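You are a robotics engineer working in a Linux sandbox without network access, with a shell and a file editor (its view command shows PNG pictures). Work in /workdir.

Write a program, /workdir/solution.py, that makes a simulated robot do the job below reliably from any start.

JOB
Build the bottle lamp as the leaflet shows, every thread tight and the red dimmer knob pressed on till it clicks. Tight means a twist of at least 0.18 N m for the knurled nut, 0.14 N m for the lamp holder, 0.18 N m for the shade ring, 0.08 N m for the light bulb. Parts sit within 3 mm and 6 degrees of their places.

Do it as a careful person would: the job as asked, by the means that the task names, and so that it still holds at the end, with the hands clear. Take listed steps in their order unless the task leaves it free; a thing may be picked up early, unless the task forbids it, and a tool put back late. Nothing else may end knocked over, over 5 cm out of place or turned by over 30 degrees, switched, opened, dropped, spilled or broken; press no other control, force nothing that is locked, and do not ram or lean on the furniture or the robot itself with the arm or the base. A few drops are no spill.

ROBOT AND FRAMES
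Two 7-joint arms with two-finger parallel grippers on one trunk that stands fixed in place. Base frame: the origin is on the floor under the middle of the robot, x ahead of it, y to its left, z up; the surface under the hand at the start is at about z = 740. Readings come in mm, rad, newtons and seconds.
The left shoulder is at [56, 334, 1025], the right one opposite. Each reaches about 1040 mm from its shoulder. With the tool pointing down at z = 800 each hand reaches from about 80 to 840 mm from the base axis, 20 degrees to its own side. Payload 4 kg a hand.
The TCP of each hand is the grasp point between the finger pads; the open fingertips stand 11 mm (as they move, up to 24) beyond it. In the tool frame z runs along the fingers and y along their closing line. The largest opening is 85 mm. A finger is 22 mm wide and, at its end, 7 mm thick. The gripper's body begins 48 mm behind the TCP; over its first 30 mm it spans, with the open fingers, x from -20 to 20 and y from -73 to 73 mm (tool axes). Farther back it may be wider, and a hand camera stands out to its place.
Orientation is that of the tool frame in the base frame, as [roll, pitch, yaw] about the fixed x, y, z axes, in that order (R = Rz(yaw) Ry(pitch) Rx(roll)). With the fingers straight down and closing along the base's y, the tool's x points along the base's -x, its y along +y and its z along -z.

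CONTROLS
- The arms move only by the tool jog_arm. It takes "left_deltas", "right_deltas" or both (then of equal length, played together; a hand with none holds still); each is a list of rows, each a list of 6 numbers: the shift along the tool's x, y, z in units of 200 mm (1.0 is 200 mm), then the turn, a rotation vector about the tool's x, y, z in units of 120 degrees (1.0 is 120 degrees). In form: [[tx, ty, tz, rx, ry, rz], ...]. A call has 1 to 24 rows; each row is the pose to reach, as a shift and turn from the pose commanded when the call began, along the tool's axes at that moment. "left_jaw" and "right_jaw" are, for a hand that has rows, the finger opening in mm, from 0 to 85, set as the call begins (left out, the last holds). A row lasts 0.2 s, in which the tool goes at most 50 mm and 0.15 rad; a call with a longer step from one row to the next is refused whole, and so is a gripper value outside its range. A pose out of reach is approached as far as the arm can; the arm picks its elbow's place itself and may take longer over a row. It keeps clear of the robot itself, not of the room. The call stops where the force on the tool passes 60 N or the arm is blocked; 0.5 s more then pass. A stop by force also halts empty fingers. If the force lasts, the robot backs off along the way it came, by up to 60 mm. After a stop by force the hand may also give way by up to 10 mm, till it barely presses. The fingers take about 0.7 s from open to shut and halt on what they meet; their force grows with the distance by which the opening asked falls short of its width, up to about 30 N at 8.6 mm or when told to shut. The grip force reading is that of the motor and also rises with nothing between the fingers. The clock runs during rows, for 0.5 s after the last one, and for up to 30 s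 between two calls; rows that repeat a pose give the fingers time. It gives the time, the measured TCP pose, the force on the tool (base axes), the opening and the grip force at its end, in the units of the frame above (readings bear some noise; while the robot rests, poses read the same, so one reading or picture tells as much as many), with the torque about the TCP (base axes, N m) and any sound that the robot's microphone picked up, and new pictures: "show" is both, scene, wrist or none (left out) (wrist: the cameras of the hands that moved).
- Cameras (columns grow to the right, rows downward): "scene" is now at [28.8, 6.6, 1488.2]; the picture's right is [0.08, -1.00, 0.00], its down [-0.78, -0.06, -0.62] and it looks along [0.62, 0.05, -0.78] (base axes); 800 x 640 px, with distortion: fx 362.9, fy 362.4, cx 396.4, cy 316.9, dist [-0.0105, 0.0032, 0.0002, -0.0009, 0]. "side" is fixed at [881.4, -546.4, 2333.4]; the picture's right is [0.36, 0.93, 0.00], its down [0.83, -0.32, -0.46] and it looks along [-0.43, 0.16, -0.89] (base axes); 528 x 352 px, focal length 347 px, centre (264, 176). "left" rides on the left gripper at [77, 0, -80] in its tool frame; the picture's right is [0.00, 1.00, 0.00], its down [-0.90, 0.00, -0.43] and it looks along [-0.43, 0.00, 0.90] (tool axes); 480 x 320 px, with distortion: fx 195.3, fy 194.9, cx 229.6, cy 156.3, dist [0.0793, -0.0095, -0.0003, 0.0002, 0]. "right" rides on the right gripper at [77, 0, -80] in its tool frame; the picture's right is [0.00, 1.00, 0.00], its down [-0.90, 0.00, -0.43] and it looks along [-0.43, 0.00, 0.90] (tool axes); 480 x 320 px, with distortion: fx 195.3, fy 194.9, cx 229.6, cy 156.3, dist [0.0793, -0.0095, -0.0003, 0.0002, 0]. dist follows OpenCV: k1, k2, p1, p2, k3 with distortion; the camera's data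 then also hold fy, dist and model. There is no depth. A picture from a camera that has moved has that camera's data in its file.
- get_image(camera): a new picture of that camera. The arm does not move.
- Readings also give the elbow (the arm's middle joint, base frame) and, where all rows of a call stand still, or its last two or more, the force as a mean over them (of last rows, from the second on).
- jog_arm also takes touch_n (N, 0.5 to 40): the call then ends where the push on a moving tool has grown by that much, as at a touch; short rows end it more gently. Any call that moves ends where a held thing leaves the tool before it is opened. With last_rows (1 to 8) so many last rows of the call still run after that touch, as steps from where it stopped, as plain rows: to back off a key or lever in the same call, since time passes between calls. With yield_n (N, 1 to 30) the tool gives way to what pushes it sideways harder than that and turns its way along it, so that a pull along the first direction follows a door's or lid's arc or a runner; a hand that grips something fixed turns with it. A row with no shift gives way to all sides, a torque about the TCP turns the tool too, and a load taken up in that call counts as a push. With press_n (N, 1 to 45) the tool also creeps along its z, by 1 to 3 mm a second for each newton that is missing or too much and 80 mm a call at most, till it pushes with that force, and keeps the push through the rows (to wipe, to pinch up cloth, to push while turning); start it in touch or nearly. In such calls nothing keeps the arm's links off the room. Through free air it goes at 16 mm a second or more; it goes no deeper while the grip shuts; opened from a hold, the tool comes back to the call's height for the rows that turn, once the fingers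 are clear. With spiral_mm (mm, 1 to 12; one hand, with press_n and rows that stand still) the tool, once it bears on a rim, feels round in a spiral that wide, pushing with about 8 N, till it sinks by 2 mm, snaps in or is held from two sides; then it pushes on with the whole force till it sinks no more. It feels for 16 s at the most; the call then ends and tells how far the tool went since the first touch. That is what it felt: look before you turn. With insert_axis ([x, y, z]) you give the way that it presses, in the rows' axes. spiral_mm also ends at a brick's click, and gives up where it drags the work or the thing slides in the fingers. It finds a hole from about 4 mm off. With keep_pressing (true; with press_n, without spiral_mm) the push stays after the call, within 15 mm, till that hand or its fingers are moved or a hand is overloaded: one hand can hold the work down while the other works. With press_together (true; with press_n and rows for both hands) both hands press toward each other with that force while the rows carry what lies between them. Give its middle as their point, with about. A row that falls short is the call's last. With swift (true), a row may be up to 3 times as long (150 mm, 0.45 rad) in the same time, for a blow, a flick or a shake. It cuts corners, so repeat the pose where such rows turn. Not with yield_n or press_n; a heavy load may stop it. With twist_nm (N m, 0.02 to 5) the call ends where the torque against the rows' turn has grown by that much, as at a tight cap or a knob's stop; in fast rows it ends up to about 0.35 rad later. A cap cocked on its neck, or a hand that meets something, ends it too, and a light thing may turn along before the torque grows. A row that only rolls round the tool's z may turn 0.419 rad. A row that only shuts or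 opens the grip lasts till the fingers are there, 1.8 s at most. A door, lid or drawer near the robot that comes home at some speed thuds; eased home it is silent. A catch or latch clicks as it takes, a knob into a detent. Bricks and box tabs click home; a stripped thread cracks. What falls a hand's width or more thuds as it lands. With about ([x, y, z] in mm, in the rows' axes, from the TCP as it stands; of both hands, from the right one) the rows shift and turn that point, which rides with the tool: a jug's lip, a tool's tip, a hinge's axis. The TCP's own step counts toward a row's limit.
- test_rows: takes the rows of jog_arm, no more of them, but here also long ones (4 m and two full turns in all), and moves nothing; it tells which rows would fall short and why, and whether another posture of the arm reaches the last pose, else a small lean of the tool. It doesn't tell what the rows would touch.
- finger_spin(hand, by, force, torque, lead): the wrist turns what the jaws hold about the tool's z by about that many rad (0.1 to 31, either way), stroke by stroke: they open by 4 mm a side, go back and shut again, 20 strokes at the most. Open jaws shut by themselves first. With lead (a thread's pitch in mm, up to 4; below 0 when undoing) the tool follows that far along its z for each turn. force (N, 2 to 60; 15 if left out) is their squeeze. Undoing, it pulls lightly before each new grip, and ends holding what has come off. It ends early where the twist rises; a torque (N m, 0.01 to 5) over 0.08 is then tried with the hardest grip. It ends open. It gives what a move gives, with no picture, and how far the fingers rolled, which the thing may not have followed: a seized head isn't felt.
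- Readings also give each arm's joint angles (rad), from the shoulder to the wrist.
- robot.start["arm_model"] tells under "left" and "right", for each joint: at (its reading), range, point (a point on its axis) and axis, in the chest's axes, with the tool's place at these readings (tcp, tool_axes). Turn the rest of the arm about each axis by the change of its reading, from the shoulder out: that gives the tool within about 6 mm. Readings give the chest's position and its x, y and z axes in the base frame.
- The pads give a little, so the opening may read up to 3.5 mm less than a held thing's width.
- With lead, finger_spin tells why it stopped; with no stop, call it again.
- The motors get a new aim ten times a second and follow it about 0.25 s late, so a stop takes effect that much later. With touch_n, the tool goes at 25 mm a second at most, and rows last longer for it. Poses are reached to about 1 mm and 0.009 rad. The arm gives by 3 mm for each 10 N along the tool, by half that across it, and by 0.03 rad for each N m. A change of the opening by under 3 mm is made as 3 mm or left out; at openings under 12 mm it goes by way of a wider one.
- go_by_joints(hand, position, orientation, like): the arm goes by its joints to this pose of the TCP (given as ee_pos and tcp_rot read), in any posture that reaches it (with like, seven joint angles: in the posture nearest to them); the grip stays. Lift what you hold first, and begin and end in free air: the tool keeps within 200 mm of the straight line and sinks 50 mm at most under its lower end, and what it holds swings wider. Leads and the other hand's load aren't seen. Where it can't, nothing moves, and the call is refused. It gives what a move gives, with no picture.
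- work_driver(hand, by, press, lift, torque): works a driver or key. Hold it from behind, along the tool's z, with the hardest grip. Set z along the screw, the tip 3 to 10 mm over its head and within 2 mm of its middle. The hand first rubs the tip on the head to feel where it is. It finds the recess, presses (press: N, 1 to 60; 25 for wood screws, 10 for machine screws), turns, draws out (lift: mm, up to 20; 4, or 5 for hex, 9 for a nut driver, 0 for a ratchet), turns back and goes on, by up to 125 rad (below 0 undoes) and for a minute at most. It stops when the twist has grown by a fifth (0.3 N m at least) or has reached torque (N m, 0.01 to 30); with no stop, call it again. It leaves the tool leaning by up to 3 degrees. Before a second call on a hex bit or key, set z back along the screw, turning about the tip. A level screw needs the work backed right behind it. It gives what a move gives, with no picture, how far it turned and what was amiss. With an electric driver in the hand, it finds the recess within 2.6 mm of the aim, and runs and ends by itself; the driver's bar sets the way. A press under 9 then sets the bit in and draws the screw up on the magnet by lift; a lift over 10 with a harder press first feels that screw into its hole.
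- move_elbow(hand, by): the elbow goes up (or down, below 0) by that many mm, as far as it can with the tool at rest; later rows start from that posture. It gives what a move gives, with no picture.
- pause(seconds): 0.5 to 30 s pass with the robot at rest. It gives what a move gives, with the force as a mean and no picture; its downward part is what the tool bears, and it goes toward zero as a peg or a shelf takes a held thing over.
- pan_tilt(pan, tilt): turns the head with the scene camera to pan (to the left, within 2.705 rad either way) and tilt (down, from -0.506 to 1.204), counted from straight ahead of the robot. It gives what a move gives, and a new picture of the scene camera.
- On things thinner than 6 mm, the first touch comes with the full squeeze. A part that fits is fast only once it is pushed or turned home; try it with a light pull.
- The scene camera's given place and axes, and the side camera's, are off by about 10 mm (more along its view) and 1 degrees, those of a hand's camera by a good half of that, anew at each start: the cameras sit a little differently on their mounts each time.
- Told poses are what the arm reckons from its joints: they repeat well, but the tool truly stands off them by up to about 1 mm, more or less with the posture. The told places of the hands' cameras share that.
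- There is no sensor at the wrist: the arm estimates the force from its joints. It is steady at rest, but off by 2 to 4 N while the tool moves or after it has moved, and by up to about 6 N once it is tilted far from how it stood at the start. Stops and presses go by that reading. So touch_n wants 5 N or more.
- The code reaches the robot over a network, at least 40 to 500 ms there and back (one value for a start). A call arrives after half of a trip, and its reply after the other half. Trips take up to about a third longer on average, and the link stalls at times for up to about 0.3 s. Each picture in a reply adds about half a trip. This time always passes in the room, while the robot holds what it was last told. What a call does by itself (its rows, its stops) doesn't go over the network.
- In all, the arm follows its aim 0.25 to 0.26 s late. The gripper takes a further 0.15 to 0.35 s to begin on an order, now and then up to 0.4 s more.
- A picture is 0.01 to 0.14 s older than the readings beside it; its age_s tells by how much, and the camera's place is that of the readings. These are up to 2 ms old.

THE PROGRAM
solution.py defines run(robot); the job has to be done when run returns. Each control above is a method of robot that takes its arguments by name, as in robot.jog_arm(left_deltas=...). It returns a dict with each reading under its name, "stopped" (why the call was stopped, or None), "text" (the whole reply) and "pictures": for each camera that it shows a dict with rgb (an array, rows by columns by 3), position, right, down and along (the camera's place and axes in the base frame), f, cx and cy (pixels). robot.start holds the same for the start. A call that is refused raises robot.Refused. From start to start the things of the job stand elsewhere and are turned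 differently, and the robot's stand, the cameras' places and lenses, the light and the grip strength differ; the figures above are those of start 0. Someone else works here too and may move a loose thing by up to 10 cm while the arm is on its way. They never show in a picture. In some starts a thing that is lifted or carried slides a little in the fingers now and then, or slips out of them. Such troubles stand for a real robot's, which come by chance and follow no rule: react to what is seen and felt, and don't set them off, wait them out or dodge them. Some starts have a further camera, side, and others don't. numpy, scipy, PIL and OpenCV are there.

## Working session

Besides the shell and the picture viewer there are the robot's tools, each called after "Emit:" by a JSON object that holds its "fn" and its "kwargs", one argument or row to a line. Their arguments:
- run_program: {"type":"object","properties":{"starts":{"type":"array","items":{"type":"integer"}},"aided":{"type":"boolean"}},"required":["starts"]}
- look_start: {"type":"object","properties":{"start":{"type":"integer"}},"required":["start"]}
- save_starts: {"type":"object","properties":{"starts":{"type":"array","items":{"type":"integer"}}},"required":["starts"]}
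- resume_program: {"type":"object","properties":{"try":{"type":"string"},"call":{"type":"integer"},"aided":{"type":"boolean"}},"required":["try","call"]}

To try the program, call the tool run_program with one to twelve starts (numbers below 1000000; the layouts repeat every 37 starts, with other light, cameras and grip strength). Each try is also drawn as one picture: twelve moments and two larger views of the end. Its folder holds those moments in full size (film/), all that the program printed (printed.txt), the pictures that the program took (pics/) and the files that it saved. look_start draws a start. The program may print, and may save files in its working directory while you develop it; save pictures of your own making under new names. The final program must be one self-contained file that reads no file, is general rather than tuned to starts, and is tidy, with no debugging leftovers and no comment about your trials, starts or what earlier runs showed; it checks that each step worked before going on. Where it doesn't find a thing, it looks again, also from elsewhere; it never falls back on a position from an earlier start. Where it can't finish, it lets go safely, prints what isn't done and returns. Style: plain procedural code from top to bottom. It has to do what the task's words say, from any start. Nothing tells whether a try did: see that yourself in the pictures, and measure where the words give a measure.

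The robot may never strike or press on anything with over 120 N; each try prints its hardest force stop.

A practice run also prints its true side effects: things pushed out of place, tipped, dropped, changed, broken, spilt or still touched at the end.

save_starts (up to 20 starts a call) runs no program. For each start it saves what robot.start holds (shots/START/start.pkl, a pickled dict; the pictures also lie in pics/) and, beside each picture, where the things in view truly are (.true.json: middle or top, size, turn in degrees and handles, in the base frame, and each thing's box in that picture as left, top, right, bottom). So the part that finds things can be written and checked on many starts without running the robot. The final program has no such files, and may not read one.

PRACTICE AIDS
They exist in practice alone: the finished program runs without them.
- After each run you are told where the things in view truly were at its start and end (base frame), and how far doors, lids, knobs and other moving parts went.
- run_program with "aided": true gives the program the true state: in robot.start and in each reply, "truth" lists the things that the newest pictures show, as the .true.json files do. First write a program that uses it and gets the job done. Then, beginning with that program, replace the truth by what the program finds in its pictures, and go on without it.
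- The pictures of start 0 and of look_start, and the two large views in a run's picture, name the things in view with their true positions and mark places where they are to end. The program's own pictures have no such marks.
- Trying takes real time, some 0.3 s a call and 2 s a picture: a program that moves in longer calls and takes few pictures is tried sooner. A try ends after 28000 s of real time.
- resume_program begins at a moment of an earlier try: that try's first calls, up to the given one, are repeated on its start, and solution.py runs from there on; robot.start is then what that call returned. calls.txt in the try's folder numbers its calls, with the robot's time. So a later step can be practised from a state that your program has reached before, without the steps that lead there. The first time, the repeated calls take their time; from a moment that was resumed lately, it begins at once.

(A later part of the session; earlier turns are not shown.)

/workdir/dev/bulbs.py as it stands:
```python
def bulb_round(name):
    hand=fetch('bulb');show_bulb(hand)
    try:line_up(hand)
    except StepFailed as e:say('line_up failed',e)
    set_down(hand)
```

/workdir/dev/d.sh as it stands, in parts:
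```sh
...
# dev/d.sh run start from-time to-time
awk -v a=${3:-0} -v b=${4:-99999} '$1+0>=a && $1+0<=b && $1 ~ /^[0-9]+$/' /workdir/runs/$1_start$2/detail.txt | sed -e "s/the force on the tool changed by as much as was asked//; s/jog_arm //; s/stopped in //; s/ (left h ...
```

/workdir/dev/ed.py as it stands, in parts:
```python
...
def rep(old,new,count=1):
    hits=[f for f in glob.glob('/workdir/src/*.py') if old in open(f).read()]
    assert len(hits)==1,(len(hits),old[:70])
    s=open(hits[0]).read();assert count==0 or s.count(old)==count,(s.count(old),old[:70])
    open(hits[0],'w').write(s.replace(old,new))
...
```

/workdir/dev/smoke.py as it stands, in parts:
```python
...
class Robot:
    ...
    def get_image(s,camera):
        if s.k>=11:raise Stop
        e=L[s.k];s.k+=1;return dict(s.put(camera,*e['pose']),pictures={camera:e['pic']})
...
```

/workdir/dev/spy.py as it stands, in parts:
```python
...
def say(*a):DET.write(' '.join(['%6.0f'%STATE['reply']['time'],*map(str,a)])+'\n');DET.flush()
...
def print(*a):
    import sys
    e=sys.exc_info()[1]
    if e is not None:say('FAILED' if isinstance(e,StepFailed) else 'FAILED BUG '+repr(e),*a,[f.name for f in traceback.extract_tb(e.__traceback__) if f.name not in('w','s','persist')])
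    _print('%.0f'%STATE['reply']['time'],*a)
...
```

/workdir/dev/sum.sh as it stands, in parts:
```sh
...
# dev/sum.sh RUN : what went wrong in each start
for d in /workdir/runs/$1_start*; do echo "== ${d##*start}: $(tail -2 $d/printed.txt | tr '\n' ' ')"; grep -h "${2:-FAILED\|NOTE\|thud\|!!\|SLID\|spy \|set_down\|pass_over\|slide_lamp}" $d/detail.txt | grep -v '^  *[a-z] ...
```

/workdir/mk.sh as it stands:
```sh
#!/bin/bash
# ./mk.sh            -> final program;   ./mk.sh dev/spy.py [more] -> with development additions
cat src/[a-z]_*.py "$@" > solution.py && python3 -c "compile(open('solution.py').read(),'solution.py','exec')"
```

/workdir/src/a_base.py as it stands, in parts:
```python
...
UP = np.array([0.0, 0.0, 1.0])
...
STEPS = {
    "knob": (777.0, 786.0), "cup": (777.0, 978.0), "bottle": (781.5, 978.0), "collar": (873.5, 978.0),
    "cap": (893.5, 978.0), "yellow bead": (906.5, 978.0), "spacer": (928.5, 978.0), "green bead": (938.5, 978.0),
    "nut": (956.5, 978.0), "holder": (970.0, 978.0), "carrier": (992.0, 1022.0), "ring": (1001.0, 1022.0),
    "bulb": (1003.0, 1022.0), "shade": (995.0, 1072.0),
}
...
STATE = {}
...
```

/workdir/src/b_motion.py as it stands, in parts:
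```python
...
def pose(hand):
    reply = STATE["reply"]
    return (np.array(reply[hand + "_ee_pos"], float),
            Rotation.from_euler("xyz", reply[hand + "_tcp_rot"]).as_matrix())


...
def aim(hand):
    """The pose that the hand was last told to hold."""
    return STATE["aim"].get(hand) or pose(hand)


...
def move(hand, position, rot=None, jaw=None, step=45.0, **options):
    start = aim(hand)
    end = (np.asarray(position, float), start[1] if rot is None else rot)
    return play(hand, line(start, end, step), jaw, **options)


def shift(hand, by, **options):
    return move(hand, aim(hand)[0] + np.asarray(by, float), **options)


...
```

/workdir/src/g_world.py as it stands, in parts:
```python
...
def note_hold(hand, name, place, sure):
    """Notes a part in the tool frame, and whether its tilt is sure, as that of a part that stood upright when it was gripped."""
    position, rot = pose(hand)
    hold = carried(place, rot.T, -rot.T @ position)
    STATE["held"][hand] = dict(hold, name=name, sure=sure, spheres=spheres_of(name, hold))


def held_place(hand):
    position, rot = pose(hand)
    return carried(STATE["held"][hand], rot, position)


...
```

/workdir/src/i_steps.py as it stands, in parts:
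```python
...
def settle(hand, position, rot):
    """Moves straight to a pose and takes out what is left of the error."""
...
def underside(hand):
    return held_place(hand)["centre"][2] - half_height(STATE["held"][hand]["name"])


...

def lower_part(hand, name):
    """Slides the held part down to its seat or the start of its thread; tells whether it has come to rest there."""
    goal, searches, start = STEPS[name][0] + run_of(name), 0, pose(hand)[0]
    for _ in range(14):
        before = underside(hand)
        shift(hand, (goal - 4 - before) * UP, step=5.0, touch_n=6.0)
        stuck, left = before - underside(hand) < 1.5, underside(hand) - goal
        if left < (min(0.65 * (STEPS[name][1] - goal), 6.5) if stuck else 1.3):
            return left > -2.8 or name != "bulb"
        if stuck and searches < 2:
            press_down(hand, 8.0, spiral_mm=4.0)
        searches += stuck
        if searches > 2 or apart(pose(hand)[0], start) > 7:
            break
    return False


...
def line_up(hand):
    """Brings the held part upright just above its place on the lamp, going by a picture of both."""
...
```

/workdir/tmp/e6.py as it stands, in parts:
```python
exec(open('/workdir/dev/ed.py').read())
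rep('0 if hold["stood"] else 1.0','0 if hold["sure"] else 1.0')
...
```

```bash
cd /workdir && cp tmp/final_v2.py solution.py && for s in 226 243; do echo == $s; awk '/STEP holder/{f=1} /STEP carrier/{f=0} f' runs/038_start$s/detail.txt | sed -e "s/the force on the tool changed by as much as was asked//; s/jog_arm //; s/stopped in //; s/  */ /g" | cut -c1-220; done; echo == 231;  awk '/STEP bulb/{f=1} /STEP shade/{f=0} f' runs/038_start231/detail.txt | sed -e "s/the force on the tool changed by as much as was asked//; s/jog_arm //; s/stopped in //; s/  */ /g" | cut -c1-220; ls runs/037_start226 | head -20; ls runs/037_start226/pics | wc -l
```

```text
== 226
 831 STEP holder
 834 look #54 l [415. -96. 870.] [160. -10. -0.] 
 834 inspect holder score 0.87 err [-0.4 -0.2 0.4] tilt 103(104) 
 834 plan_grasp plan_placing right merit -20.7 phi 90 tool [ 72. -13. -10.] jaw 44 
 850 look #55 r [433. -86. 828.] [ 72. -13. -10.] 
 850 track True holder score 0.70 err [ 0.6 -0.6 0.4] tilt 103(104) 
 858 grip True w 28.1 
 870 look #56 r [ 650. -69. 1031.] [98. 90. -0.] 
 870 see_hold holder moved [-0. -0. 0.1] 0.3 deg err [-0.6 0.7 -1. ] tilt 0(1) | prior err [-0.6 0.7 -1. ] tilt 0(1)
 870 see_lamp err [ 0.2 -0.4 0.5] tilt 0(0) 
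 874 {'touch_n': 6.0} row 4 (right hand): [] [537.3, -5.7, 1011.9] F [0.1, -1.2, -2.2] w 28.1
 876 lower_part True underside 973.6 
 880 look #57 r [ 553. -87. 1026.] [100. 80. -0.] 
 880 see_lamp err [-0.6 0.1 0.5] tilt 0(0) 
 880 see_on_lamp rise 3.6 holder score -1.00 err [-0.6 0.1 -1.4] tilt 0(0) true [975.0, 1027.0] 
 888 look #58 r [ 534. 13. 1054.] [30. -0. 0.] 
 888 see_lamp err [ 0.6 -1. 0.5] tilt 0(0) 
 893 finger_spin {} ['fingers rolled: 6.248'] [535.0, 12.5, 1023.4] F [1.5, -3.2, -2.0] w 41.3
 926 finger_spin {} ['fingers rolled: 6.248'] [535.3, 12.0, 1022.5] F [0.7, -3.6, -0.5] w 41.3
 960 finger_spin {} the twist at the wrist rose to the torque asked for ['fingers rolled: 6.109'] [535.6, 12.2, 1021.7] F [1.5, -1.1, 0.0] w 41.3
 1003 screw_down True 
 1014 look #59 l [ 553. 112. 1024.] [-100. 80. 0.] 
 1014 see_lamp err [ 0.3 -0.1 0.5] tilt 0(0) 
 1014 see_on_lamp rise -0.2 holder score -1.00 err [ 0.3 -0.1 0. ] tilt 0(0) true [970.0, 1022.0] 
== 243
 733 STEP holder
 744 look #54 r [ 681. -240. 870.] [100. -10. 0.] 
 744 inspect holder score 0.87 err [ 2.2 -1.8 0.4] tilt 103(104) !! 
 744 plan_grasp plan_placing right merit -16.6 phi 90 tool [-40. -13. 0.] jaw 44 
 751 look #55 r [ 697. -282. 828.] [-40. -13. 0.] 
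 751 track True holder score 0.63 err [ 2. -1.2 0.4] tilt 103(104) !! 
 757 grip True w 27.5 
 766 look #56 r [ 665. -45. 1030.] [94. 90. 0.] 
 766 see_hold holder moved [-1.6 -0. -0.8] 0.1 deg err [ 1.2 -0.2 -1.8] tilt 0(1) | prior err [ 1.1 0.6 -0.2] tilt 0(1)
 766 see_lamp err [ 2.5 -1.8 0.5] tilt 0(0) !! 
 769 {'touch_n': 6.0} row 4 (right hand): [] [552.8, 20.0, 1012.7] F [-5.4, 0.5, 0.8] w 27.5
 771 lower_part True underside 972.9 
 777 look #57 r [ 572. -68. 1024.] [100. 80. 0.] 
 777 see_lamp err [ 2.5 -1. 0.5] tilt 0(0) !! 
 777 see_on_lamp rise 4.6 holder score -1.00 err [ 2.5 -1. -0.4] tilt 0(0) !! true [975.0, 1027.0] 
 789 look #58 l [ 554. 34. 1056.] [-30. 0. -0.] 
 789 see_lamp err [ 0.7 -0.7 0.5] tilt 0(0) 
 794 finger_spin {} ['fingers rolled: 6.248'] [552.0, 33.6, 1023.2] F [-0.8, 0.7, 0.7] w 41.6
 817 finger_spin {} ['fingers rolled: 6.248'] [551.9, 33.8, 1022.3] F [0.3, 0.7, 0.8] w 41.6
 850 finger_spin {} the twist at the wrist rose to the torque asked for ['fingers rolled: 5.585'] [551.9, 33.4, 1021.2] F [-0.1, -0.3, 1.0] w 41.6
 895 screw_down True 
 904 look #59 l [ 570. 131. 1025.] [-100. 80. -0.] 
 904 see_lamp err [2.1 0.3 0.5] tilt 0(0) 
 904 see_on_lamp rise -0.4 holder score -1.00 err [2.1 0.3 0. ] tilt 0(0) true [970.0, 1022.0] 
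== 231
 1132 STEP bulb
 1139 look #75 l [693. 242. 834.] [-80. 60. 0.] 
 1139 inspect bulb score 0.83 err [ 0.9 -0.8 0.8] tilt 71(72) 
 1139 plan_grasp plan_placing left merit -10.5 phi 70 tool [-40. -1. 0.] jaw 58 
 1146 look #76 l [717. 145. 827.] [-39. -1. -0.] 
 1146 track True bulb score 0.87 err [ 1. -1.3 0.8] tilt 71(72) 
 1153 grip True w 41.1 
 1164 look #77 r [ 461. 30. 1104.] [90. 80. 0.] 
 1164 see_swing 0.0 deg err [ 2.3 -0.3 0.8] tilt 71(72) !! | prior err [ 2.3 -0.2 0.8] tilt 71(72) SLID
 1175 look #78 l [ 682. 196. 1088.] [-88. 70. 0.] 
 1175 see_hold bulb moved [-1.2 0.1 1.5] 0.0 deg err [ 0.9 -1.2 -0.6] tilt 0(1) | prior err [ 0.9 -0.1 1. ] tilt 0(1)
 1175 see_lamp err [1.7 0.1 0.5] tilt 0(0) 
 1180 {'touch_n': 6.0} row 6 (left hand): [] [569.5, 130.9, 1061.5] F [-0.2, 3.1, 4.6] w 41.1
 1182 lower_part True underside 1009.7 
 1186 look #79 l [ 553. 230. 1071.] [-80. 80. 0.] 
 1186 see_lamp err [0.8 0.4 0.5] tilt 0(0) 
 1186 see_on_lamp rise 7.5 bulb score -1.00 err [ 0.8 0.4 -1. ] tilt 0(0) true [1011.0, 1080.0] 
 1192 look #80 l [ 569. 124. 1097.] [-15. -0. 0.] 
 1192 see_lamp err [ 1.1 -0.2 0.5] tilt 0(0) 
 1196 finger_spin {} ['fingers rolled: 6.248'] [569.8, 123.5, 1064.6] F [1.5, -1.7, -0.5] w 60.1
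 1230 finger_spin {} ['fingers rolled: 6.248'] [570.0, 123.8, 1062.5] F [1.1, -1.2, 0.4] w 60.1
 1254 finger_spin {} the twist at the wrist rose to the torque asked for ['fingers rolled: 5.585'] [570.0, 123.3, 1061.9] F [0.9, -0.6, -1.0] w 59.2
 1299 screw_down True 
 1305 look #81 l [ 488. 55. 1071.] [40. 80. -0.] 
 1305 see_lamp err [ 0.6 -0.7 0.5] tilt 0(0) 
 1305 see_on_lamp rise -0.4 bulb score -1.00 err [ 0.6 -0.7 0.5] tilt 0(0) true [1003.0, 1072.0] 
calls.txt
film
film.png
pics
printed.txt
solution.py
180
```

```bash
cd /workdir && head -5 runs/037_start226/calls.txt | cut -c1-300; grep -n "finger_spin" runs/037_start226/calls.txt | cut -c1-150 | head -30; ls runs/037_start226/pics | tr '\n' ' '
```

```text
1 1.1 s jog_arm
2 7.8 s go_by_joints
3 8.8 s jog_arm
4 15.6 s go_by_joints
5 17.9 s jog_arm
291:291 610.5 s finger_spin
292:292 633.6 s finger_spin
293:293 666.1 s finger_spin
294:294 698.3 s finger_spin
295:295 731.2 s finger_spin
296:296 764.4 s finger_spin
297:297 788.6 s finger_spin
370:370 965.2 s finger_spin
372:372 999.5 s finger_spin
374:374 1040.8 s finger_spin
434:434 1180.1 s finger_spin
435:435 1215.1 s finger_spin
437:437 1251.3 s finger_spin
439:439 1264.6 s finger_spin
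485:485 1383.1 s finger_spin
487:487 1419.8 s finger_spin
488:488 1453.9 s finger_spin
000_left.json 000_left.png 000_right.json 000_right.png 000_scene.json 000_scene.png 000_side.json 000_side.png 008_left.json 008_left.png 011_left.json 011_left.png 013_left.json 013_left.png 018_left.json 018_left.png 022_right.json 022_right.png 025_right.json 025_right.png 027_right.json 027_right.png 032_right.json 032_right.png 036_right.json 036_right.png 043_right.json 043_right.png 057_right.json 057_right.png 062_right.json 062_right.png 065_right.json 065_right.png 069_right.json 069_right.png 077_right.json 077_right.png 087_right.json 087_right.png 096_left.json 096_left.png 108_left.json 108_left.png 112_left.json 112_left.png 118_left.json 118_left.png 127_left.json 127_left.png 137_left.json 137_left.png 141_left.json 141_left.png 143_left.json 143_left.png 149_left.json 149_left.png 159_left.json 159_left.png 163_left.json 163_left.png 165_left.json 165_left.png 174_left.json 174_left.png 184_left.json 184_left.png 189_left.json 189_left.png 196_left.json 196_left.png 207_left.json 207_left.png 216_left.json 216_left.png 220_left.json 220_left.png 226_right.json 226_right.png 235_right.json 235_right.png 244_right.json 244_right.png 249_left.json 249_left.png 254_left.json 254_left.png 262_left.json 262_left.png 272_left.json 272_left.png 275_left.json 275_left.png 282_left.json 282_left.png 292_left.json 292_left.png 302_left.json 302_left.png 305_left.json 305_left.png 307_left.json 307_left.png 316_left.json 316_left.png 324_left.json 324_left.png 328_left.json 328_left.png 347_left.json 347_left.png 349_left.json 349_left.png 355_right.json 355_right.png 366_right.json 366_right.png 374_right.json 374_right.png 379_left.json 379_left.png 383_left.json 383_left.png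 386_left.json 386_left.png 391_left.json 391_left.png 397_right.json 397_right.png 403_right.json 403_right.png 410_right.json 410_right.png 414_right.json 414_right.png 427_right.json 427_right.png 430_right.json 430_right.png 434_right.json 434_right.png 444_right.json 444_right.png 453_right.json 453_right.png 457_right.json 457_right.png 459_right.json 459_right.png 468_right.json 468_right.png 477_right.json 477_right.png 481_right.json 481_right.png 498_right.json 498_right.png 500_right.json 500_right.png 504_right.json 504_right.png 514_left.json 514_left.png 519_right.json 519_right.png 530_right.json 530_right.png 535_left.json 535_left.png 549_left.json 549_left.png 555_right.json 555_right.png 558_right.json 558_right.png 568_right.json 568_right.png 575_right.json 575_right.png 
```

```bash
cd /workdir && grep -h "lower_part\|see_hold holder\|see_on_lamp.*holder\|plan_grasp" /dev/null; for f in runs/0{18,20,21,22,30,31,32,35,36,38}_start*/detail.txt; do awk -v f=$f '/STEP holder/{g=1} /STEP carrier/{g=0} g && /plan_grasp/{p=$7" "$8" "$9" "$10} g && /see_hold/{h=$0; sub(/.*deg /,"",h); sub(/\|.*/,"",h)} g && /see_lamp/{l=$0; sub(/.*err/,"",l); sub(/tilt.*/,"",l)} g&&/spiral/{sp="SPIRAL"} g && /lower_part/{print substr(f,6,12), p, h, "lamp", l, $3,$5, sp; sp=""}' $f; done | sed 's/  */ /g' | cut -c1-170
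```

```text
018_start5/d phi 70 tool [102. err [-1.6 -0.1 1.8] tilt 3(1) lamp [ 1. -0.6 0.5] True 976.0 SPIRAL
018_start9/d phi 90 tool [-39. err [-0.2 -0.2 0.9] tilt 3(6) lamp [-0.1 0.3 0.5] True 975.4 
020_start1/d phi 60 tool [-81. err [ 0.2 -1.2 1. ] tilt 3(1) lamp [0.2 0.1 0.5] True 975.8 
020_start10/ phi 60 tool [-68. err [-1.3 0.4 1.6] tilt 3(0) lamp [0.1 0.1 0.5] True 975.8 
020_start15/ phi 70 tool [ err [ 0.3 -1.1 2. ] tilt 3(1) lamp [1.3 0.7 0.5] True 976.9 
020_start17/ phi 30 tool [-0. err [ 1.2 -1.4 0.7] tilt 0(1) lamp [ 1.2 -1.4 0.5] True 975.0 
020_start22/ phi 60 tool [-133. err [ 0.4 -0. 0.4] tilt 2(1) lamp [ 0.8 -0.3 0.5] True 975.2 
020_start3/d phi 70 tool [-155. err [0.5 0.5 0.1] tilt 3(0) lamp [ 0.9 -1.5 0.5] True 975.8 
020_start4/d phi 80 tool [ err [ 0.1 0.6 -0.3] tilt 1(1) lamp [-0. -1. 0.5] True 974.7 
020_start7/d phi 90 tool [ err [ 0.6 -1.9 -0. ] tilt 1(1) lamp [ 0.7 -1.2 0.5] True 974.7 
020_start8/d phi 90 tool [ err [-0.3 -0.1 0.4] tilt 1(1) lamp [-0.4 0.3 0.5] True 975.1 
021_start12/ phi 100 tool [78. err [0.7 0.3 1.9] tilt 0(1) lamp [-1.5 4. 0.5] True 974.5 SPIRAL
021_start14/ phi 60 tool [ err [0.7 0.1 1.3] tilt 4(1) lamp [ 0.1 -1.1 0.5] True 976.9 
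021_start15/ phi 70 tool [ err [ 0. -0.8 0.3] tilt 2(0) lamp [-0.1 0.1 0.5] True 974.6 
021_start19/ phi 30 tool [10. err [0.4 0.6 0.4] tilt 0(0) lamp [0.8 0.4 0.5] True 975.2 
021_start20/ phi 100 tool [-180. err [ 0.2 -0.1 0.2] tilt 2(1) lamp [-0.5 0.5 0.5] True 974.6 
021_start25/ phi 80 tool [-81. err [0. 0. 0.3] tilt 1(1) lamp [ 1.5 -0.2 0.5] True 974.5 
021_start26/ phi 100 tool [ err [0.4 0.3 0.4] tilt 0(1) lamp [0.1 1.8 0.5] True 975.0 
021_start28/ phi 70 tool [-159. err [-0.2 -1.3 -1.7] tilt 2(1) lamp [-0.9 0.1 0.5] True 972.6 
021_start30/ phi -60 tool [37. err [-1.3 -0.3 -0.2] tilt 1(1) lamp [-1.7 0.4 0.5] True 973.7 
021_start33/ phi 80 tool [ err [0.8 0.2 1. ] tilt 2(1) lamp [0.7 1.6 0.5] True 975.6 
021_start6/d phi 60 tool [-45. err [ 0.3 -0.8 -0.4] tilt 3(2) lamp [ 0.2 -0.4 0.5] True 974.5 
022_start11/ phi 60 tool [-157. err [-1.1 0.3 0.1] tilt 1(1) lamp [ 0.4 -0. 0.5] True 974.9 
022_start16/ phi 30 tool [140. err [ 0.2 -0.3 -0.1] tilt 1(1) lamp [1.2 0.5 0.5] True 975.0 
022_start18/ phi 100 tool [ err [-0.1 -0.3 0.8] tilt 0(1) lamp [-0.1 -0.3 0.5] True 974.7 
022_start21/ phi 90 tool [-40. err [ 0.6 -1.2 -0.1] tilt 0(1) lamp [0.2 0.1 0.5] True 974.2 
022_start23/ phi 90 tool [ err [-1.1 0.9 -0.3] tilt 0(1) lamp [-0.8 1.1 0.5] True 974.4 
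022_start24/ phi 60 tool [-55. err [0.6 0.4 1.1] tilt 3(1) lamp [0.5 0.4 0.5] True 975.6 
022_start27/ phi 80 tool [ err [ 0.6 -0.5 0.1] tilt 1(1) lamp [0.1 0.1 0.5] True 976.6 
022_start29/ phi 70 tool [168. err [ 0.4 0.1 -0.5] tilt 2(1) lamp [0.3 0.5 0.5] True 973.9 
022_start31/ phi 60 tool [-60. err [-0.6 -1.2 1.5] tilt 3(0) lamp [ 0.2 -0.5 0.5] True 975.6 
022_start32/ phi 60 tool [113. err [-0.3 0.9 -0.5] tilt 0(1) lamp [-0. -0.3 0.5] True 974.7 
030_start34/ phi 70 tool [ err [-0. -1.3 -0.3] tilt 2(1) lamp [ 0.4 -0. 0.5] True 974.5 
031_start0/d phi 70 tool [-63. err [-0.4 -0.1 0.3] tilt 2(0) lamp [-0.3 0. 0.5] True 975.0 
031_start13/ phi 70 tool [-31. err [ 0.1 -0.2 -0.4] tilt 3(1) lamp [-0.3 0.4 0.5] True 974.9 
031_start2/d phi 60 tool [-118. err [ 0.9 -0.3 -0.4] tilt 0(1) lamp [-0.2 -0.5 0.5] True 973.4 
031_start35/ phi 60 tool [-34. err [ 0.5 -0.6 1.2] tilt 1(1) lamp [ 0.1 -0.5 0.5] True 976.1 
031_start36/ phi 60 tool [-166. err [ 0.5 -0.8 1.1] tilt 1(2) lamp [ 0.8 -1.1 0.5] True 975.2 
031_start5/d phi 70 tool [102. err [ 0.2 -0.1 -0.4] tilt 1(1) lamp [0.2 1. 0.5] True 974.7 
032_start40/ phi 60 tool [-156. err [0.4 0.7 0.3] tilt 2(1) lamp [0.2 0.4 0.5] True 975.9 
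032_start41/ phi 80 tool [ err [ 0.8 -0.9 0.8] tilt 2(0) lamp [0.4 0.3 0.5] True 974.9 
032_start44/ phi 80 tool [ err [-0.8 0.2 0.5] tilt 1(1) lamp [-1.9 1.2 0.5] True 974.6 
032_start45/ phi 90 tool [ err [ 0.1 -0.1 -0.6] tilt 1(1) lamp [-0.8 1.1 0.5] True 974.5 
032_start46/ phi 30 tool [-150. err [-0.6 -0.6 -0.3] tilt 0(0) lamp [ 0.3 -0.7 0.5] True 974.6 
032_start47/ phi 60 tool [-68. err [-0.4 0.2 0.5] tilt 2(0) lamp [0.2 0.7 0.5] True 974.7 
032_start52/ phi 70 tool [ err [ 0.5 0.5 -1.1] tilt 3(0) lamp [0. 0.2 0.5] True 974.3 
032_start58/ phi 90 tool [-40. err [-0.5 -1.3 0.9] tilt 0(1) lamp [-0.6 0.3 0.5] True 975.5 
032_start65/ phi 70 tool [ err [1. 1.1 0. ] tilt 3(0) lamp [0. 0.6 0.5] True 974.5 
032_start68/ phi 60 tool [-60. err [ 0.1 -0.1 0.3] tilt 1(1) lamp [0. 0.3 0.5] True 975.2 
032_start70/ phi 80 tool [ err [-0.3 -1. -0.5] tilt 1(1) lamp [-0.1 -0.4 0.5] True 974.7 
032_start71/ phi 70 tool [ err [-0.3 -0.5 0.4] tilt 3(1) lamp [0.7 1.6 0.5] True 976.2 
036_start135 phi 60 tool [-55. err [-0.1 -0.3 0.6] tilt 4(2) lamp [0.3 0.2 0.5] True 975.5 
036_start15/ phi 70 tool [ err [ 0.7 0.7 -0.5] tilt 2(0) lamp [0.7 0.6 0.5] True 974.3 
036_start41/ phi 80 tool [ err [ 0.9 -0. -0.8] tilt 1(1) lamp [ 0.9 -0.7 0.5] True 974.4 
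036_start52/ phi 70 tool [ err [ 0.7 -0.1 -0.3] tilt 3(0) lamp [ 0.4 -0.4 0.5] True 974.3 
038_start226 phi 90 tool [ err [-0.6 0.7 -1. ] tilt 0(1) lamp [ 0.2 -0.4 0.5] True 973.6 
038_start231 phi 30 tool [150. err [-0.8 1.1 -0. ] tilt 0(0) lamp [-1. 0.2 0.5] True 974.4 
038_start243 phi 90 tool [-40. err [ 1.2 -0.2 -1.8] tilt 0(1) lamp [ 2.5 -1.8 0.5] True 972.9 
```

```bash
cd /workdir && sed -n 298,330p runs/037_start226/calls.txt | tr '\n' ';'; echo; grep -n finger_spin runs/037_start243/calls.txt | head -9 | tr '\n' ';'; echo; n=$(grep -n finger_spin runs/037_start243/calls.txt | sed -n 7p | cut -d: -f1); sed -n "$n,$((n+34))p" runs/037_start243/calls.txt | tr '\n' ';'; echo; sed -n 1,140p src/b_motion.py
```

```text
298 790.3 s jog_arm;299 791.9 s jog_arm;300 795.5 s jog_arm;301 797.1 s jog_arm;302 797.4 s get_image;303 800.1 s jog_arm;304 800.4 s get_image;305 805.1 s jog_arm;306 808.5 s jog_arm;307 810.1 s jog_arm;308 813.5 s jog_arm;309 815.9 s jog_arm;310 816.2 s get_image;311 817.5 s jog_arm;312 818.7 s jog_arm;313 821.2 s jog_arm;314 823.1 s jog_arm;315 824.7 s jog_arm;316 827.8 s jog_arm;317 831.4 s jog_arm;318 833.6 s move_elbow;319 836.0 s jog_arm;320 836.3 s get_image;321 839.6 s jog_arm;322 840.6 s jog_arm;323 842.5 s jog_arm;324 843.9 s jog_arm;325 845.4 s jog_arm;326 846.6 s jog_arm;327 848.4 s jog_arm;328 848.8 s get_image;329 852.7 s jog_arm;330 854.3 s jog_arm;
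264:264 491.9 s finger_spin;265:265 514.6 s finger_spin;266:266 547.4 s finger_spin;268:268 580.8 s finger_spin;269:269 613.2 s finger_spin;270:270 645.0 s finger_spin;271:271 668.8 s finger_spin;364:364 866.5 s finger_spin;365:365 889.3 s finger_spin;
271 668.8 s finger_spin;272 669.9 s jog_arm;273 671.3 s jog_arm;274 674.1 s jog_arm;275 675.5 s jog_arm;276 675.7 s get_image;277 678.9 s jog_arm;278 681.2 s move_elbow;279 682.8 s jog_arm;280 682.9 s get_image;281 686.3 s jog_arm;282 688.4 s jog_arm;283 690.0 s jog_arm;284 693.3 s jog_arm;285 695.5 s jog_arm;286 695.7 s get_image;287 696.8 s jog_arm;288 697.7 s jog_arm;289 700.2 s jog_arm;290 702.2 s jog_arm;291 703.6 s jog_arm;292 706.8 s jog_arm;293 710.4 s jog_arm;294 711.8 s jog_arm;295 712.0 s get_image;296 714.4 s jog_arm;297 715.3 s jog_arm;298 717.0 s jog_arm;299 718.3 s jog_arm;300 720.1 s jog_arm;301 721.8 s jog_arm;302 721.9 s get_image;303 725.7 s jog_arm;304 728.1 s jog_arm;305 731.4 s jog_arm;

# ---------------------------------------------------------------- the robot's calls

def call(control, **arguments):
    """Calls the robot, keeps its readings, and notices a click, a catch letting go, or a part leaving the fingers."""
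    reply = getattr(STATE["robot"], control)(**arguments)
    if "left_ee_pos" in reply:
        STATE["reply"] = reply
    for sound in re.findall("snap|click|pop", " ".join(re.findall("^heard.*", reply["text"], re.M))):
        STATE["clicked"] = sound != "pop"
    for hand, hold in list(STATE["held"].items()):
        if opening(hand) < grip_width(hold["name"]) / 2 or hand + " hand): the held thing left" in (reply["stopped"] or ""):
            del STATE["held"][hand]
            STATE["fallen"].add(hold["name"])
            STATE["lost at"][hold["name"]] = pose(hand)[0]
            raise StepFailed("it slipped out of the fingers")
    return reply


def pose(hand):
    reply = STATE["reply"]
    return (np.array(reply[hand + "_ee_pos"], float),
            Rotation.from_euler("xyz", reply[hand + "_tcp_rot"]).as_matrix())


def opening(hand):
    return float(STATE["reply"][hand + "_grip_width"])


def other_hand(hand):
    return HANDS[1 - HANDS.index(hand)]


def jog(hand, poses, jaw=None, **options):
    """Plays up to 24 poses, each a position and an orientation, in one call."""
    origin, axes = STATE["aim"].get(hand) or pose(hand)
    rows = [np.r_[axes.T @ (p - origin) / 200.0,
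                  Rotation.from_matrix(axes.T @ r).as_rotvec() / np.radians(120)].tolist() for p, r in poses]
    options[hand + "_deltas"] = rows
    if jaw is not None:
        options[hand + "_jaw"] = float(np.clip(jaw, 0, 85))
    STATE["aim"][hand] = None
    reply = call("jog_arm", **options)
    position, rot = pose(hand)
    arrived = (np.linalg.norm(position - poses[-1][0]) < 2.5 and not reply["stopped"] and "press_n" not in options
               and Rotation.from_matrix(rot.T @ poses[-1][1]).magnitude() < 0.025)
    STATE["aim"][hand] = poses[-1] if arrived else None
    return arrived


def aim(hand):
    """The pose that the hand was last told to hold."""
    return STATE["aim"].get(hand) or pose(hand)


def line(start, end, step=45.0, turn=7.5):
    """Evenly spaced poses after start up to end."""
    rotvec = Rotation.from_matrix(start[1].T @ end[1]).as_rotvec()
    count = max(1, int(np.ceil(max(np.linalg.norm(end[0] - start[0]) / step, np.degrees(np.linalg.norm(rotvec)) / turn))))
    return [(start[0] + (end[0] - start[0]) * s, start[1] @ Rotation.from_rotvec(rotvec * s).as_matrix())
            for s in np.arange(1, count + 1) / count]


def play(hand, poses, jaw=None, **options):
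    """Plays any number of poses; tells whether the hand got to the last one."""
    for first in range(0, len(poses), 24):
        if not jog(hand, poses[first:first + 24], jaw, **options):
            gap = np.linalg.norm(pose(hand)[0] - poses[first:first + 24][-1][0])
            if STATE["reply"]["stopped"] or gap > 8 or first + 24 >= len(poses):
                return False
        jaw = None
    return True


def move(hand, position, rot=None, jaw=None, step=45.0, **options):
    start = aim(hand)
    end = (np.asarray(position, float), start[1] if rot is None else rot)
    return play(hand, line(start, end, step), jaw, **options)


def shift(hand, by, **options):
    return move(hand, aim(hand)[0] + np.asarray(by, float), **options)


def set_jaw(hand, width):
    jog(hand, [aim(hand)], width)
    return opening(hand)


# ---------------------------------------------------------------- reach

def arm_model(start, hand):
    model = start["arm_model"][hand]
    chest, axes = np.array(start["chest position"]), np.array(start["chest axes"]).T
    points = np.array(model["point"]) @ axes.T + chest
    tcp = axes @ np.array(model["tcp"]) + chest
    return {"at": np.array(model["at"]), "range": np.array(model["range"]), "points": points, "tcp": tcp,
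            "axes": unit(np.array(model["axis"]) @ axes.T),
            "rot": Rotation.from_matrix(axes @ np.array(model["tool_axes"]).T).as_matrix(),
            "shoulder": np.array([points[0, 0], points[0, 1], points[1, 2]]),
            "upper": np.linalg.norm(points[3] - points[1]), "fore": np.linalg.norm(points[5] - points[3]),
            "wrist": np.linalg.norm(tcp - points[5])}


def forward(hand, joints):
    """Tool positions and orientations for rows of joint angles (rad)."""
    arm = STATE["arms"][hand]
    rots, offsets = np.tile(np.eye(3), (len(joints), 1, 1)), np.zeros((len(joints), 3))
    for point, axis, angles in zip(arm["points"], arm["axes"], (joints - arm["at"]).T):
        turns = Rotation.from_rotvec(axis * angles[:, None]).as_matrix()
        offsets = offsets + (rots @ (point - turns @ point)[..., None])[..., 0]
        rots = rots @ turns
    return rots @ arm["tcp"] + offsets, rots @ arm["rot"]


def elbow_up(hand, positions, rots):
    """Elbows, wrists and joint angles (rad) in the arm's usual posture, with the elbow at its highest."""
    arm = STATE["arms"][hand]
    wrists = positions - arm["wrist"] * rots[:, :, 2]
    out = wrists - arm["shoulder"]
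    span, flat = np.linalg.norm(out, axis=1), np.hypot(out[:, 0], out[:, 1])
    upper, fore = arm["upper"], arm["fore"]
    bend = np.arccos(np.clip((span ** 2 - upper ** 2 - fore ** 2) / (2 * upper * fore), -1, 1))
    lean = np.arctan2(flat, out[:, 2]) - np.arctan2(fore * np.sin(bend), upper + fore * np.cos(bend))
    swing = np.arctan2(out[:, 1], out[:, 0])
    ahead = np.stack([np.cos(swing), np.sin(swing), 0 * swing], 1)
    elbows = arm["shoulder"] + upper * (ahead * np.sin(lean)[:, None] + UP * np.cos(lean)[:, None])
    forearm = Rotation.from_euler("ZY", np.stack([swing, lean + bend], 1)).as_matrix()
    local = forearm.transpose(0, 2, 1) @ rots @ np.diag([-1.0, -1.0, 1.0])
    pitch = np.arccos(np.clip(local[:, 2, 2], -1, 1))
    twist, spin = np.arctan2(local[:, 1, 2], local[:, 0, 2]), np.arctan2(local[:, 2, 1], -local[:, 2, 0])
    mirror = 1.0 if hand == "left" else -1.0
    return elbows, wrists, np.stack([-mirror * swing, lean, 0 * lean, bend, mirror * twist, pitch, mirror * spin], 1)


def reach_margin(hand, positions, rots):
    """How far (about rad) each pose stays inside the comfortable joint ranges; below 0 it is not used.

    A nearly straight wrist and a reach across the body, where the wrist may flip over, count from well before their limits.
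    """
```

```bash
cd /workdir && cat > solution.py <<'E'
def run(robot):
    s = robot.start
    print(s['text'][:900])
    r = robot.get_image(camera='scene')
    for t in r.get('truth') or []:
        if t['name'] in ('lamp holder', 'lamp foot', 'knurled nut'): print(t)
    r = robot.get_image(camera='right')
    for t in r.get('truth') or []:
        if t['name'] in ('lamp holder', 'lamp foot', 'knurled nut'): print(t)
E
```

```text
(no output)
```

Emit:
{"fn": "resume_program", "kwargs": {
  "try": "037_start243",
  "call": 298,
  "aided": true
}}

```text
start 243: the program ran to its end; ended at 718 s after 2 calls; force stops 0; side effects: bl holder is still touched; picture: runs/039_start243/film.png
truly, at the start (base frame, mm): lamp foot middle [633.0, -42.0, 863.0], turned 162.0 degrees; brass foot cup middle [635.0, 161.0, 755.0], turned 178.0 degrees; drilled bottle middle [663.0, 339.0, 809.0], turned 147.0 degrees; twine collar middle [528.0, 310.0, 756.0], turned -123.0 degrees; brass neck cap middle [491.0, 241.0, 755.0], turned -124.0 degrees; yellow wooden bead middle [567.0, 180.0, 760.0], turned -22.0 degrees; white spacer middle [565.0, 227.0, 754.0], turned -104.0 degrees; green wooden bead middle [501.0, 190.0, 758.0], turned 6.0 degrees; shade carrier middle [493.0, -352.0, 755.0], turned -122.0 degrees; lamp shade middle [689.0, -431.0, 807.0], turned -38.0 degrees; knurled nut middle [466.0, 330.0, 754.0], turned 78.0 degrees; lamp holder middle [682.0, -270.0, 768.0], turned -27.0 degrees; shade ring middle [496.0, -66.0, 755.0], turned -97.0 degrees; light bulb middle [682.0, -169.0, 765.0], turned -25.0 degrees; dimmer knob middle [777.0, -65.0, 757.0], turned -113.0 degrees; lamp project board middle [622.0, -28.0, 752.0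], turned -90.0 degrees
truly, at the end (base frame, mm): lamp foot middle [549.0, 35.0, 863.0], turned 173.0 degrees; brass foot cup middle [549.0, 35.0, 783.0], turned -173.0 degrees; drilled bottle middle [549.0, 36.0, 842.0], turned 141.0 degrees; twine collar middle [549.0, 36.0, 881.0], turned -129.0 degrees; brass neck cap middle [550.0, 36.0, 900.0], turned 20.0 degrees; yellow wooden bead middle [549.0, 35.0, 918.0], turned 1.0 degrees; white spacer middle [549.0, 36.0, 934.0], turned -95.0 degrees; green wooden bead middle [550.0, 36.0, 948.0], turned 13.0 degrees; shade carrier middle [493.0, -352.0, 755.0], turned -122.0 degrees; lamp shade middle [689.0, -431.0, 807.0], turned -38.0 degrees; knurled nut middle [549.0, 35.0, 962.0], turned 81.0 degrees; lamp holder middle [550.0, 33.0, 1004.0], turned -79.0 degrees; shade ring middle [496.0, -66.0, 755.0], turned -97.0 degrees; light bulb middle [682.0, -169.0, 765.0], turned -25.0 degrees; dimmer knob middle [556.0, 87.0, 785.0], turned 162.0 degrees; lamp project board middle [622.0, -28.0, 752.0], turned -90.0 degrees
time: 717.0
left_ee_pos: [370.9, 500.1, 1060.6]
left_tcp_rot: [-3.14, 0.005, -0.007]
left_contact_force: [-0.4, 0.6, -0.7]
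left_moment: [0.16, 0.02, -0.01]
left_grip_width: 85.1
left_grip_force: 0.1
left_joint angles: [-0.072, 0.117, 0.49, 1.698, -0.052, 1.344, 0.578]
left_elbow: [111.0, 340.0, 1441.9]
right_ee_pos: [553.7, 21.5, 1014.8]
right_tcp_rot: [-0.267, -1.559, -1.066]
right_contact_force: [-2.9, 2.1, 2.7]
right_moment: [-0.32, -0.07, -0.39]
right_grip_width: 27.5
right_grip_force: 32.9
right_joint angles: [-0.182, 1.098, -0.518, 1.377, -1.145, 1.361, 2.328]
right_elbow: [425.9, -402.9, 1219.0]
right joints allow a turn about the tool's z of: [5.411, -2.094]
chest position: [0.1, 0.0, 1024.7]
chest axes: [[1.0, 0.0, 0.0], [0.0, 1.0, 0.0], [0.0, 0.0, 1.0]]
head pan, tilt: [-0.07, 0.866]
stopped in row 4 (right hand): the force on the tool changed by as much as was asked; the comma
{'name': 'lamp foot', 'centre': [549.0, 35.0, 863.0], 'size': [144.0, 144.0, 229.0], 'yaw': 173.0, 'tilt': 0, 'foot_top_z': [749.0, 978.0]}
{'name': 'knurled nut', 'centre': [549.0, 35.0, 962.0], 'size': [27.0, 26.0, 11.0], 'yaw': 81.0, 'tilt': 0, 'foot_top_z': [957.0, 968.0]}
{'name': 'lamp holder', 'centre': [550.0, 33.0, 1004.0], 'size': [42.0, 42.0, 52.0], 'yaw': -79.0, 'tilt': 0, 'foot_top_z': [978.0, 1030.0]}
{'name': 'lamp foot', 'centre': [549.0, 35.0, 863.0], 'size': [144.0, 144.0, 229.0], 'yaw': 173.0, 'tilt': 0, 'foot_top_z': [749.0, 978.0]}
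{'name': 'knurled nut', 'centre': [549.0, 35.0, 962.0], 'size': [27.0, 26.0, 11.0], 'yaw': 81.0, 'tilt': 0, 'foot_top_z': [957.0, 968.0]}
{'name': 'lamp holder', 'centre': [550.0, 33.0, 1004.0], 'size': [42.0, 42.0, 52.0], 'yaw': -79.0, 'tilt': 0, 'foot_top_z': [978.0, 1030.0]}
```

Emit:
{"fn": "resume_program", "kwargs": {
  "try": "037_start226",
  "call": 324,
  "aided": true
}}

```text
start 226: the program ran to its end; ended at 845 s after 2 calls; force stops 0; side effects: bl holder is still touched; picture: runs/040_start226/film.png
truly, at the start (base frame, mm): lamp foot middle [630.0, -23.0, 863.0], turned 134.0 degrees; brass foot cup middle [581.0, 146.0, 755.0], turned -77.0 degrees; drilled bottle middle [672.0, 132.0, 809.0], turned -90.0 degrees; twine collar middle [432.0, 234.0, 756.0], turned 82.0 degrees; brass neck cap middle [564.0, 370.0, 755.0], turned 11.0 degrees; yellow wooden bead middle [415.0, 178.0, 760.0], turned -130.0 degrees; white spacer middle [579.0, 226.0, 754.0], turned -59.0 degrees; green wooden bead middle [465.0, 336.0, 758.0], turned -85.0 degrees; shade carrier middle [497.0, -434.0, 755.0], turned -17.0 degrees; lamp shade middle [715.0, -408.0, 806.0], turned -170.0 degrees; knurled nut middle [656.0, 287.0, 754.0], turned -71.0 degrees; lamp holder middle [440.0, -106.0, 768.0], turned 72.0 degrees; shade ring middle [396.0, -239.0, 753.0], turned 118.0 degrees; light bulb middle [683.0, -218.0, 765.0], turned -172.0 degrees; dimmer knob middle [578.0, -191.0, 757.0], turned -40.0 degrees; lamp project board middle [572.0, -28.0, 752.0], turned -90.0 degrees
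truly, at the end (base frame, mm): lamp foot middle [537.0, 15.0, 863.0], turned 144.0 degrees; brass foot cup middle [536.0, 15.0, 783.0], turned -98.0 degrees; drilled bottle middle [536.0, 15.0, 842.0], turned -112.0 degrees; twine collar middle [536.0, 14.0, 881.0], turned 63.0 degrees; brass neck cap middle [536.0, 14.0, 900.0], turned 156.0 degrees; yellow wooden bead middle [536.0, 15.0, 918.0], turned -123.0 degrees; white spacer middle [536.0, 14.0, 934.0], turned 144.0 degrees; green wooden bead middle [536.0, 14.0, 948.0], turned 53.0 degrees; shade carrier middle [497.0, -434.0, 755.0], turned -17.0 degrees; lamp shade middle [715.0, -409.0, 806.0], turned -170.0 degrees; knurled nut middle [537.0, 15.0, 962.0], turned -99.0 degrees; lamp holder middle [537.0, 12.0, 1004.0], turned -80.0 degrees; shade ring middle [396.0, -239.0, 753.0], turned 118.0 degrees; light bulb middle [683.0, -220.0, 765.0], turned -148.0 degrees; dimmer knob middle [567.0, 57.0, 785.0], turned -29.0 degrees; lamp project board middle [572.0, -28.0, 752.0], turned -90.0 degrees
time: 843.9
left_ee_pos: [369.9, 500.3, 1061.1]
left_tcp_rot: [-3.142, -0.002, 0.002]
left_contact_force: [0.2, -1.5, 1.1]
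left_moment: [0.04, 0.14, -0.14]
left_grip_width: 85.0
left_grip_force: 0.0
left_joint angles: [-0.4, 0.108, 0.12, 1.695, -0.014, 1.337, 0.522]
left_elbow: [101.2, 353.1, 1442.9]
right_ee_pos: [539.3, -6.1, 1015.3]
right_tcp_rot: [2.92, -1.568, 1.951]
right_contact_force: [1.6, -1.6, -2.1]
right_moment: [0.34, 0.01, 0.22]
right_grip_width: 28.1
right_grip_force: 29.5
right_joint angles: [-0.103, 0.969, -0.229, 1.552, -1.351, 1.494, 2.489]
right_elbow: [403.9, -371.0, 1263.9]
right joints allow a turn about the tool's z of: [5.585, -0.524]
chest position: [0.0, -0.1, 1024.8]
chest axes: [[1.0, 0.0, 0.0], [0.0, 1.0, 0.0], [0.0, 0.0, 1.0]]
head pan, tilt: [-0.119, 0.883]
stopped in row 2 (right hand): the force on the tool changed by as much as was asked; the commanded 
{'name': 'lamp foot', 'centre': [537.0, 15.0, 863.0], 'size': [144.0, 144.0, 229.0], 'yaw': 144.0, 'tilt': 0, 'foot_top_z': [749.0, 978.0]}
{'name': 'knurled nut', 'centre': [537.0, 15.0, 962.0], 'size': [27.0, 26.0, 11.0], 'yaw': -99.0, 'tilt': 0, 'foot_top_z': [957.0, 968.0]}
{'name': 'lamp holder', 'centre': [537.0, 12.0, 1004.0], 'size': [42.0, 42.0, 52.0], 'yaw': -80.0, 'tilt': 1, 'foot_top_z': [977.0, 1030.0]}
{'name': 'lamp foot', 'centre': [537.0, 15.0, 863.0], 'size': [144.0, 144.0, 229.0], 'yaw': 144.0, 'tilt': 0, 'foot_top_z': [749.0, 978.0]}
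{'name': 'knurled nut', 'centre': [537.0, 15.0, 962.0], 'size': [27.0, 26.0, 11.0], 'yaw': -99.0, 'tilt': 0, 'foot_top_z': [957.0, 968.0]}
{'name': 'lamp holder', 'centre': [537.0, 12.0, 1004.0], 'size': [42.0, 42.0, 52.0], 'yaw': -80.0, 'tilt': 1, 'foot_top_z': [977.0, 1030.0]}
```

```bash
cd /workdir && export OMP_NUM_THREADS=1 OPENBLAS_NUM_THREADS=1 && cat dev/ed.py && python3 - <<'E'
exec(open('/workdir/dev/ed.py').read())
rep('''def lower_part(hand, name):''','''def feel_height(hand, name):
    """Touches the top of the rod with the held part's rim, which tells better than a picture how high the part hangs."""
    above, rot = aim(hand)
    beside, top = above + 8.5 * rot[:, 1], STEPS[name][1]
    move(hand, beside)
    for _ in range(4):
        before = underside(hand)
        shift(hand, (top - 5 - before) * UP, step=2.5, touch_n=6.0)
        if before - underside(hand) < 1.0:
            break
    place, error = held_place(hand), underside(hand) - top
    if abs(error) < 4:
        note_hold(hand, name, dict(place, centre=place["centre"] - error * UP), STATE["held"][hand]["sure"])
    move(hand, beside, rot)
    settle(hand, above, rot)


def lower_part(hand, name):''')
rep('''        line_up(hand)
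        above = aim(hand)
''','''        line_up(hand)
        if name == "holder":
            feel_height(hand, name)
        above = aim(hand)
''')
E
cat >> dev/spy.py <<'E'
_feel_height=feel_height
def feel_height(h,n):
    a=held_place(h)['centre']-pose(h)[0];_feel_height(h,n);say('feel_height changed %.1f'%(held_place(h)['centre']-pose(h)[0]-a)[2])
E
diff <(cat src_bak8/*.py) <(cat src/*.py) | head -40; ./mk.sh dev/spy.py && python3 dev/smoke.py | tail -3; cat dev/smoke.py | head -60
```

```text
import re,glob
def rep(old,new,count=1):
    hits=[f for f in glob.glob('/workdir/src/*.py') if old in open(f).read()]
    assert len(hits)==1,(len(hits),old[:70])
    s=open(hits[0]).read();assert count==0 or s.count(old)==count,(s.count(old),old[:70])
    open(hits[0],'w').write(s.replace(old,new))
def func(name,new):
    """replace a top-level function (new may hold several, or be empty)"""
    for f in glob.glob('/workdir/src/*.py'):
        s=open(f).read();m=re.search(r'^def %s\(.*?(?=^\S|\Z)'%re.escape(name),s,re.S|re.M)
        m=re.search(r'^def %s\([^\n]*\n(?:[ \t][^\n]*\n|\n)*'%re.escape(name),s,re.M)
        if m:
            last=m.end()==len(s);body=new.strip('\n')
            open(f,'w').write((s[:m.start()]+(body+('\n' if last else '\n\n\n') if body else '')+s[m.end():]).rstrip('\n')+'\n');return
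    raise KeyError(name)
2072a2073,2089
> def feel_height(hand, name):
>     """Touches the top of the rod with the held part's rim, which tells better than a picture how high the part hangs."""
>     above, rot = aim(hand)
>     beside, top = above + 8.5 * rot[:, 1], STEPS[name][1]
>     move(hand, beside)
>     for _ in range(4):
>         before = underside(hand)
>         shift(hand, (top - 5 - before) * UP, step=2.5, touch_n=6.0)
>         if before - underside(hand) < 1.0:
>             break
>     place, error = held_place(hand), underside(hand) - top
>     if abs(error) < 4:
>         note_hold(hand, name, dict(place, centre=place["centre"] - error * UP), STATE["held"][hand]["sure"])
>     move(hand, beside, rot)
>     settle(hand, above, rot)
> 
> 
2159a2177,2178
>         if name == "holder":
>             feel_height(hand, name)
0 robot time 0, cpu 30
smoke ok
# mock robot: moves ideally, hands out the pictures of an earlier run in order; stops after the survey and the foot
import sys,os,pickle,runpy,numpy as np
from scipy.spatial.transform import Rotation as R
os.makedirs('/tmp/smoke',exist_ok=True);os.chdir('/tmp/smoke')
L=pickle.load(open('/workdir/runs/018_start9/log.pkl','rb'))
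class Stop(BaseException):pass
class Robot:
    class Refused(Exception):pass
    start=pickle.load(open('/workdir/shots/9/start.pkl','rb'))
    def __init__(s):s.r=dict(s.start,text='',stopped=None);s.k=0
    def put(s,h,p,r):s.r=dict(s.r,**{h+'_ee_pos':list(p),h+'_tcp_rot':list(R.from_matrix(r).as_euler('xyz'))});return s.r
    def jog_arm(s,**a):
        h='left' if 'left_deltas' in a else 'right';d=np.array(a[h+'_deltas'][-1]);r=R.from_euler('xyz',s.r[h+'_tcp_rot']).as_matrix()
        if h+'_jaw' in a:s.r=dict(s.r,**{h+'_grip_width':a[h+'_jaw']})
        return s.put(h,s.r[h+'_ee_pos']+r@d[:3]*200,r@R.from_rotvec(d[3:]*np.radians(120)).as_matrix())
    def go_by_joints(s,hand,position,orientation,like):return s.put(hand,position,R.from_euler('xyz',orientation).as_matrix())
    def move_elbow(s,**a):return s.r
    def get_image(s,camera):
        if s.k>=11:raise Stop
        e=L[s.k];s.k+=1;return dict(s.put(camera,*e['pose']),pictures={camera:e['pic']})
try:runpy.run_path('/workdir/solution.py')['run'](Robot())
except Stop:print('smoke ok')
```

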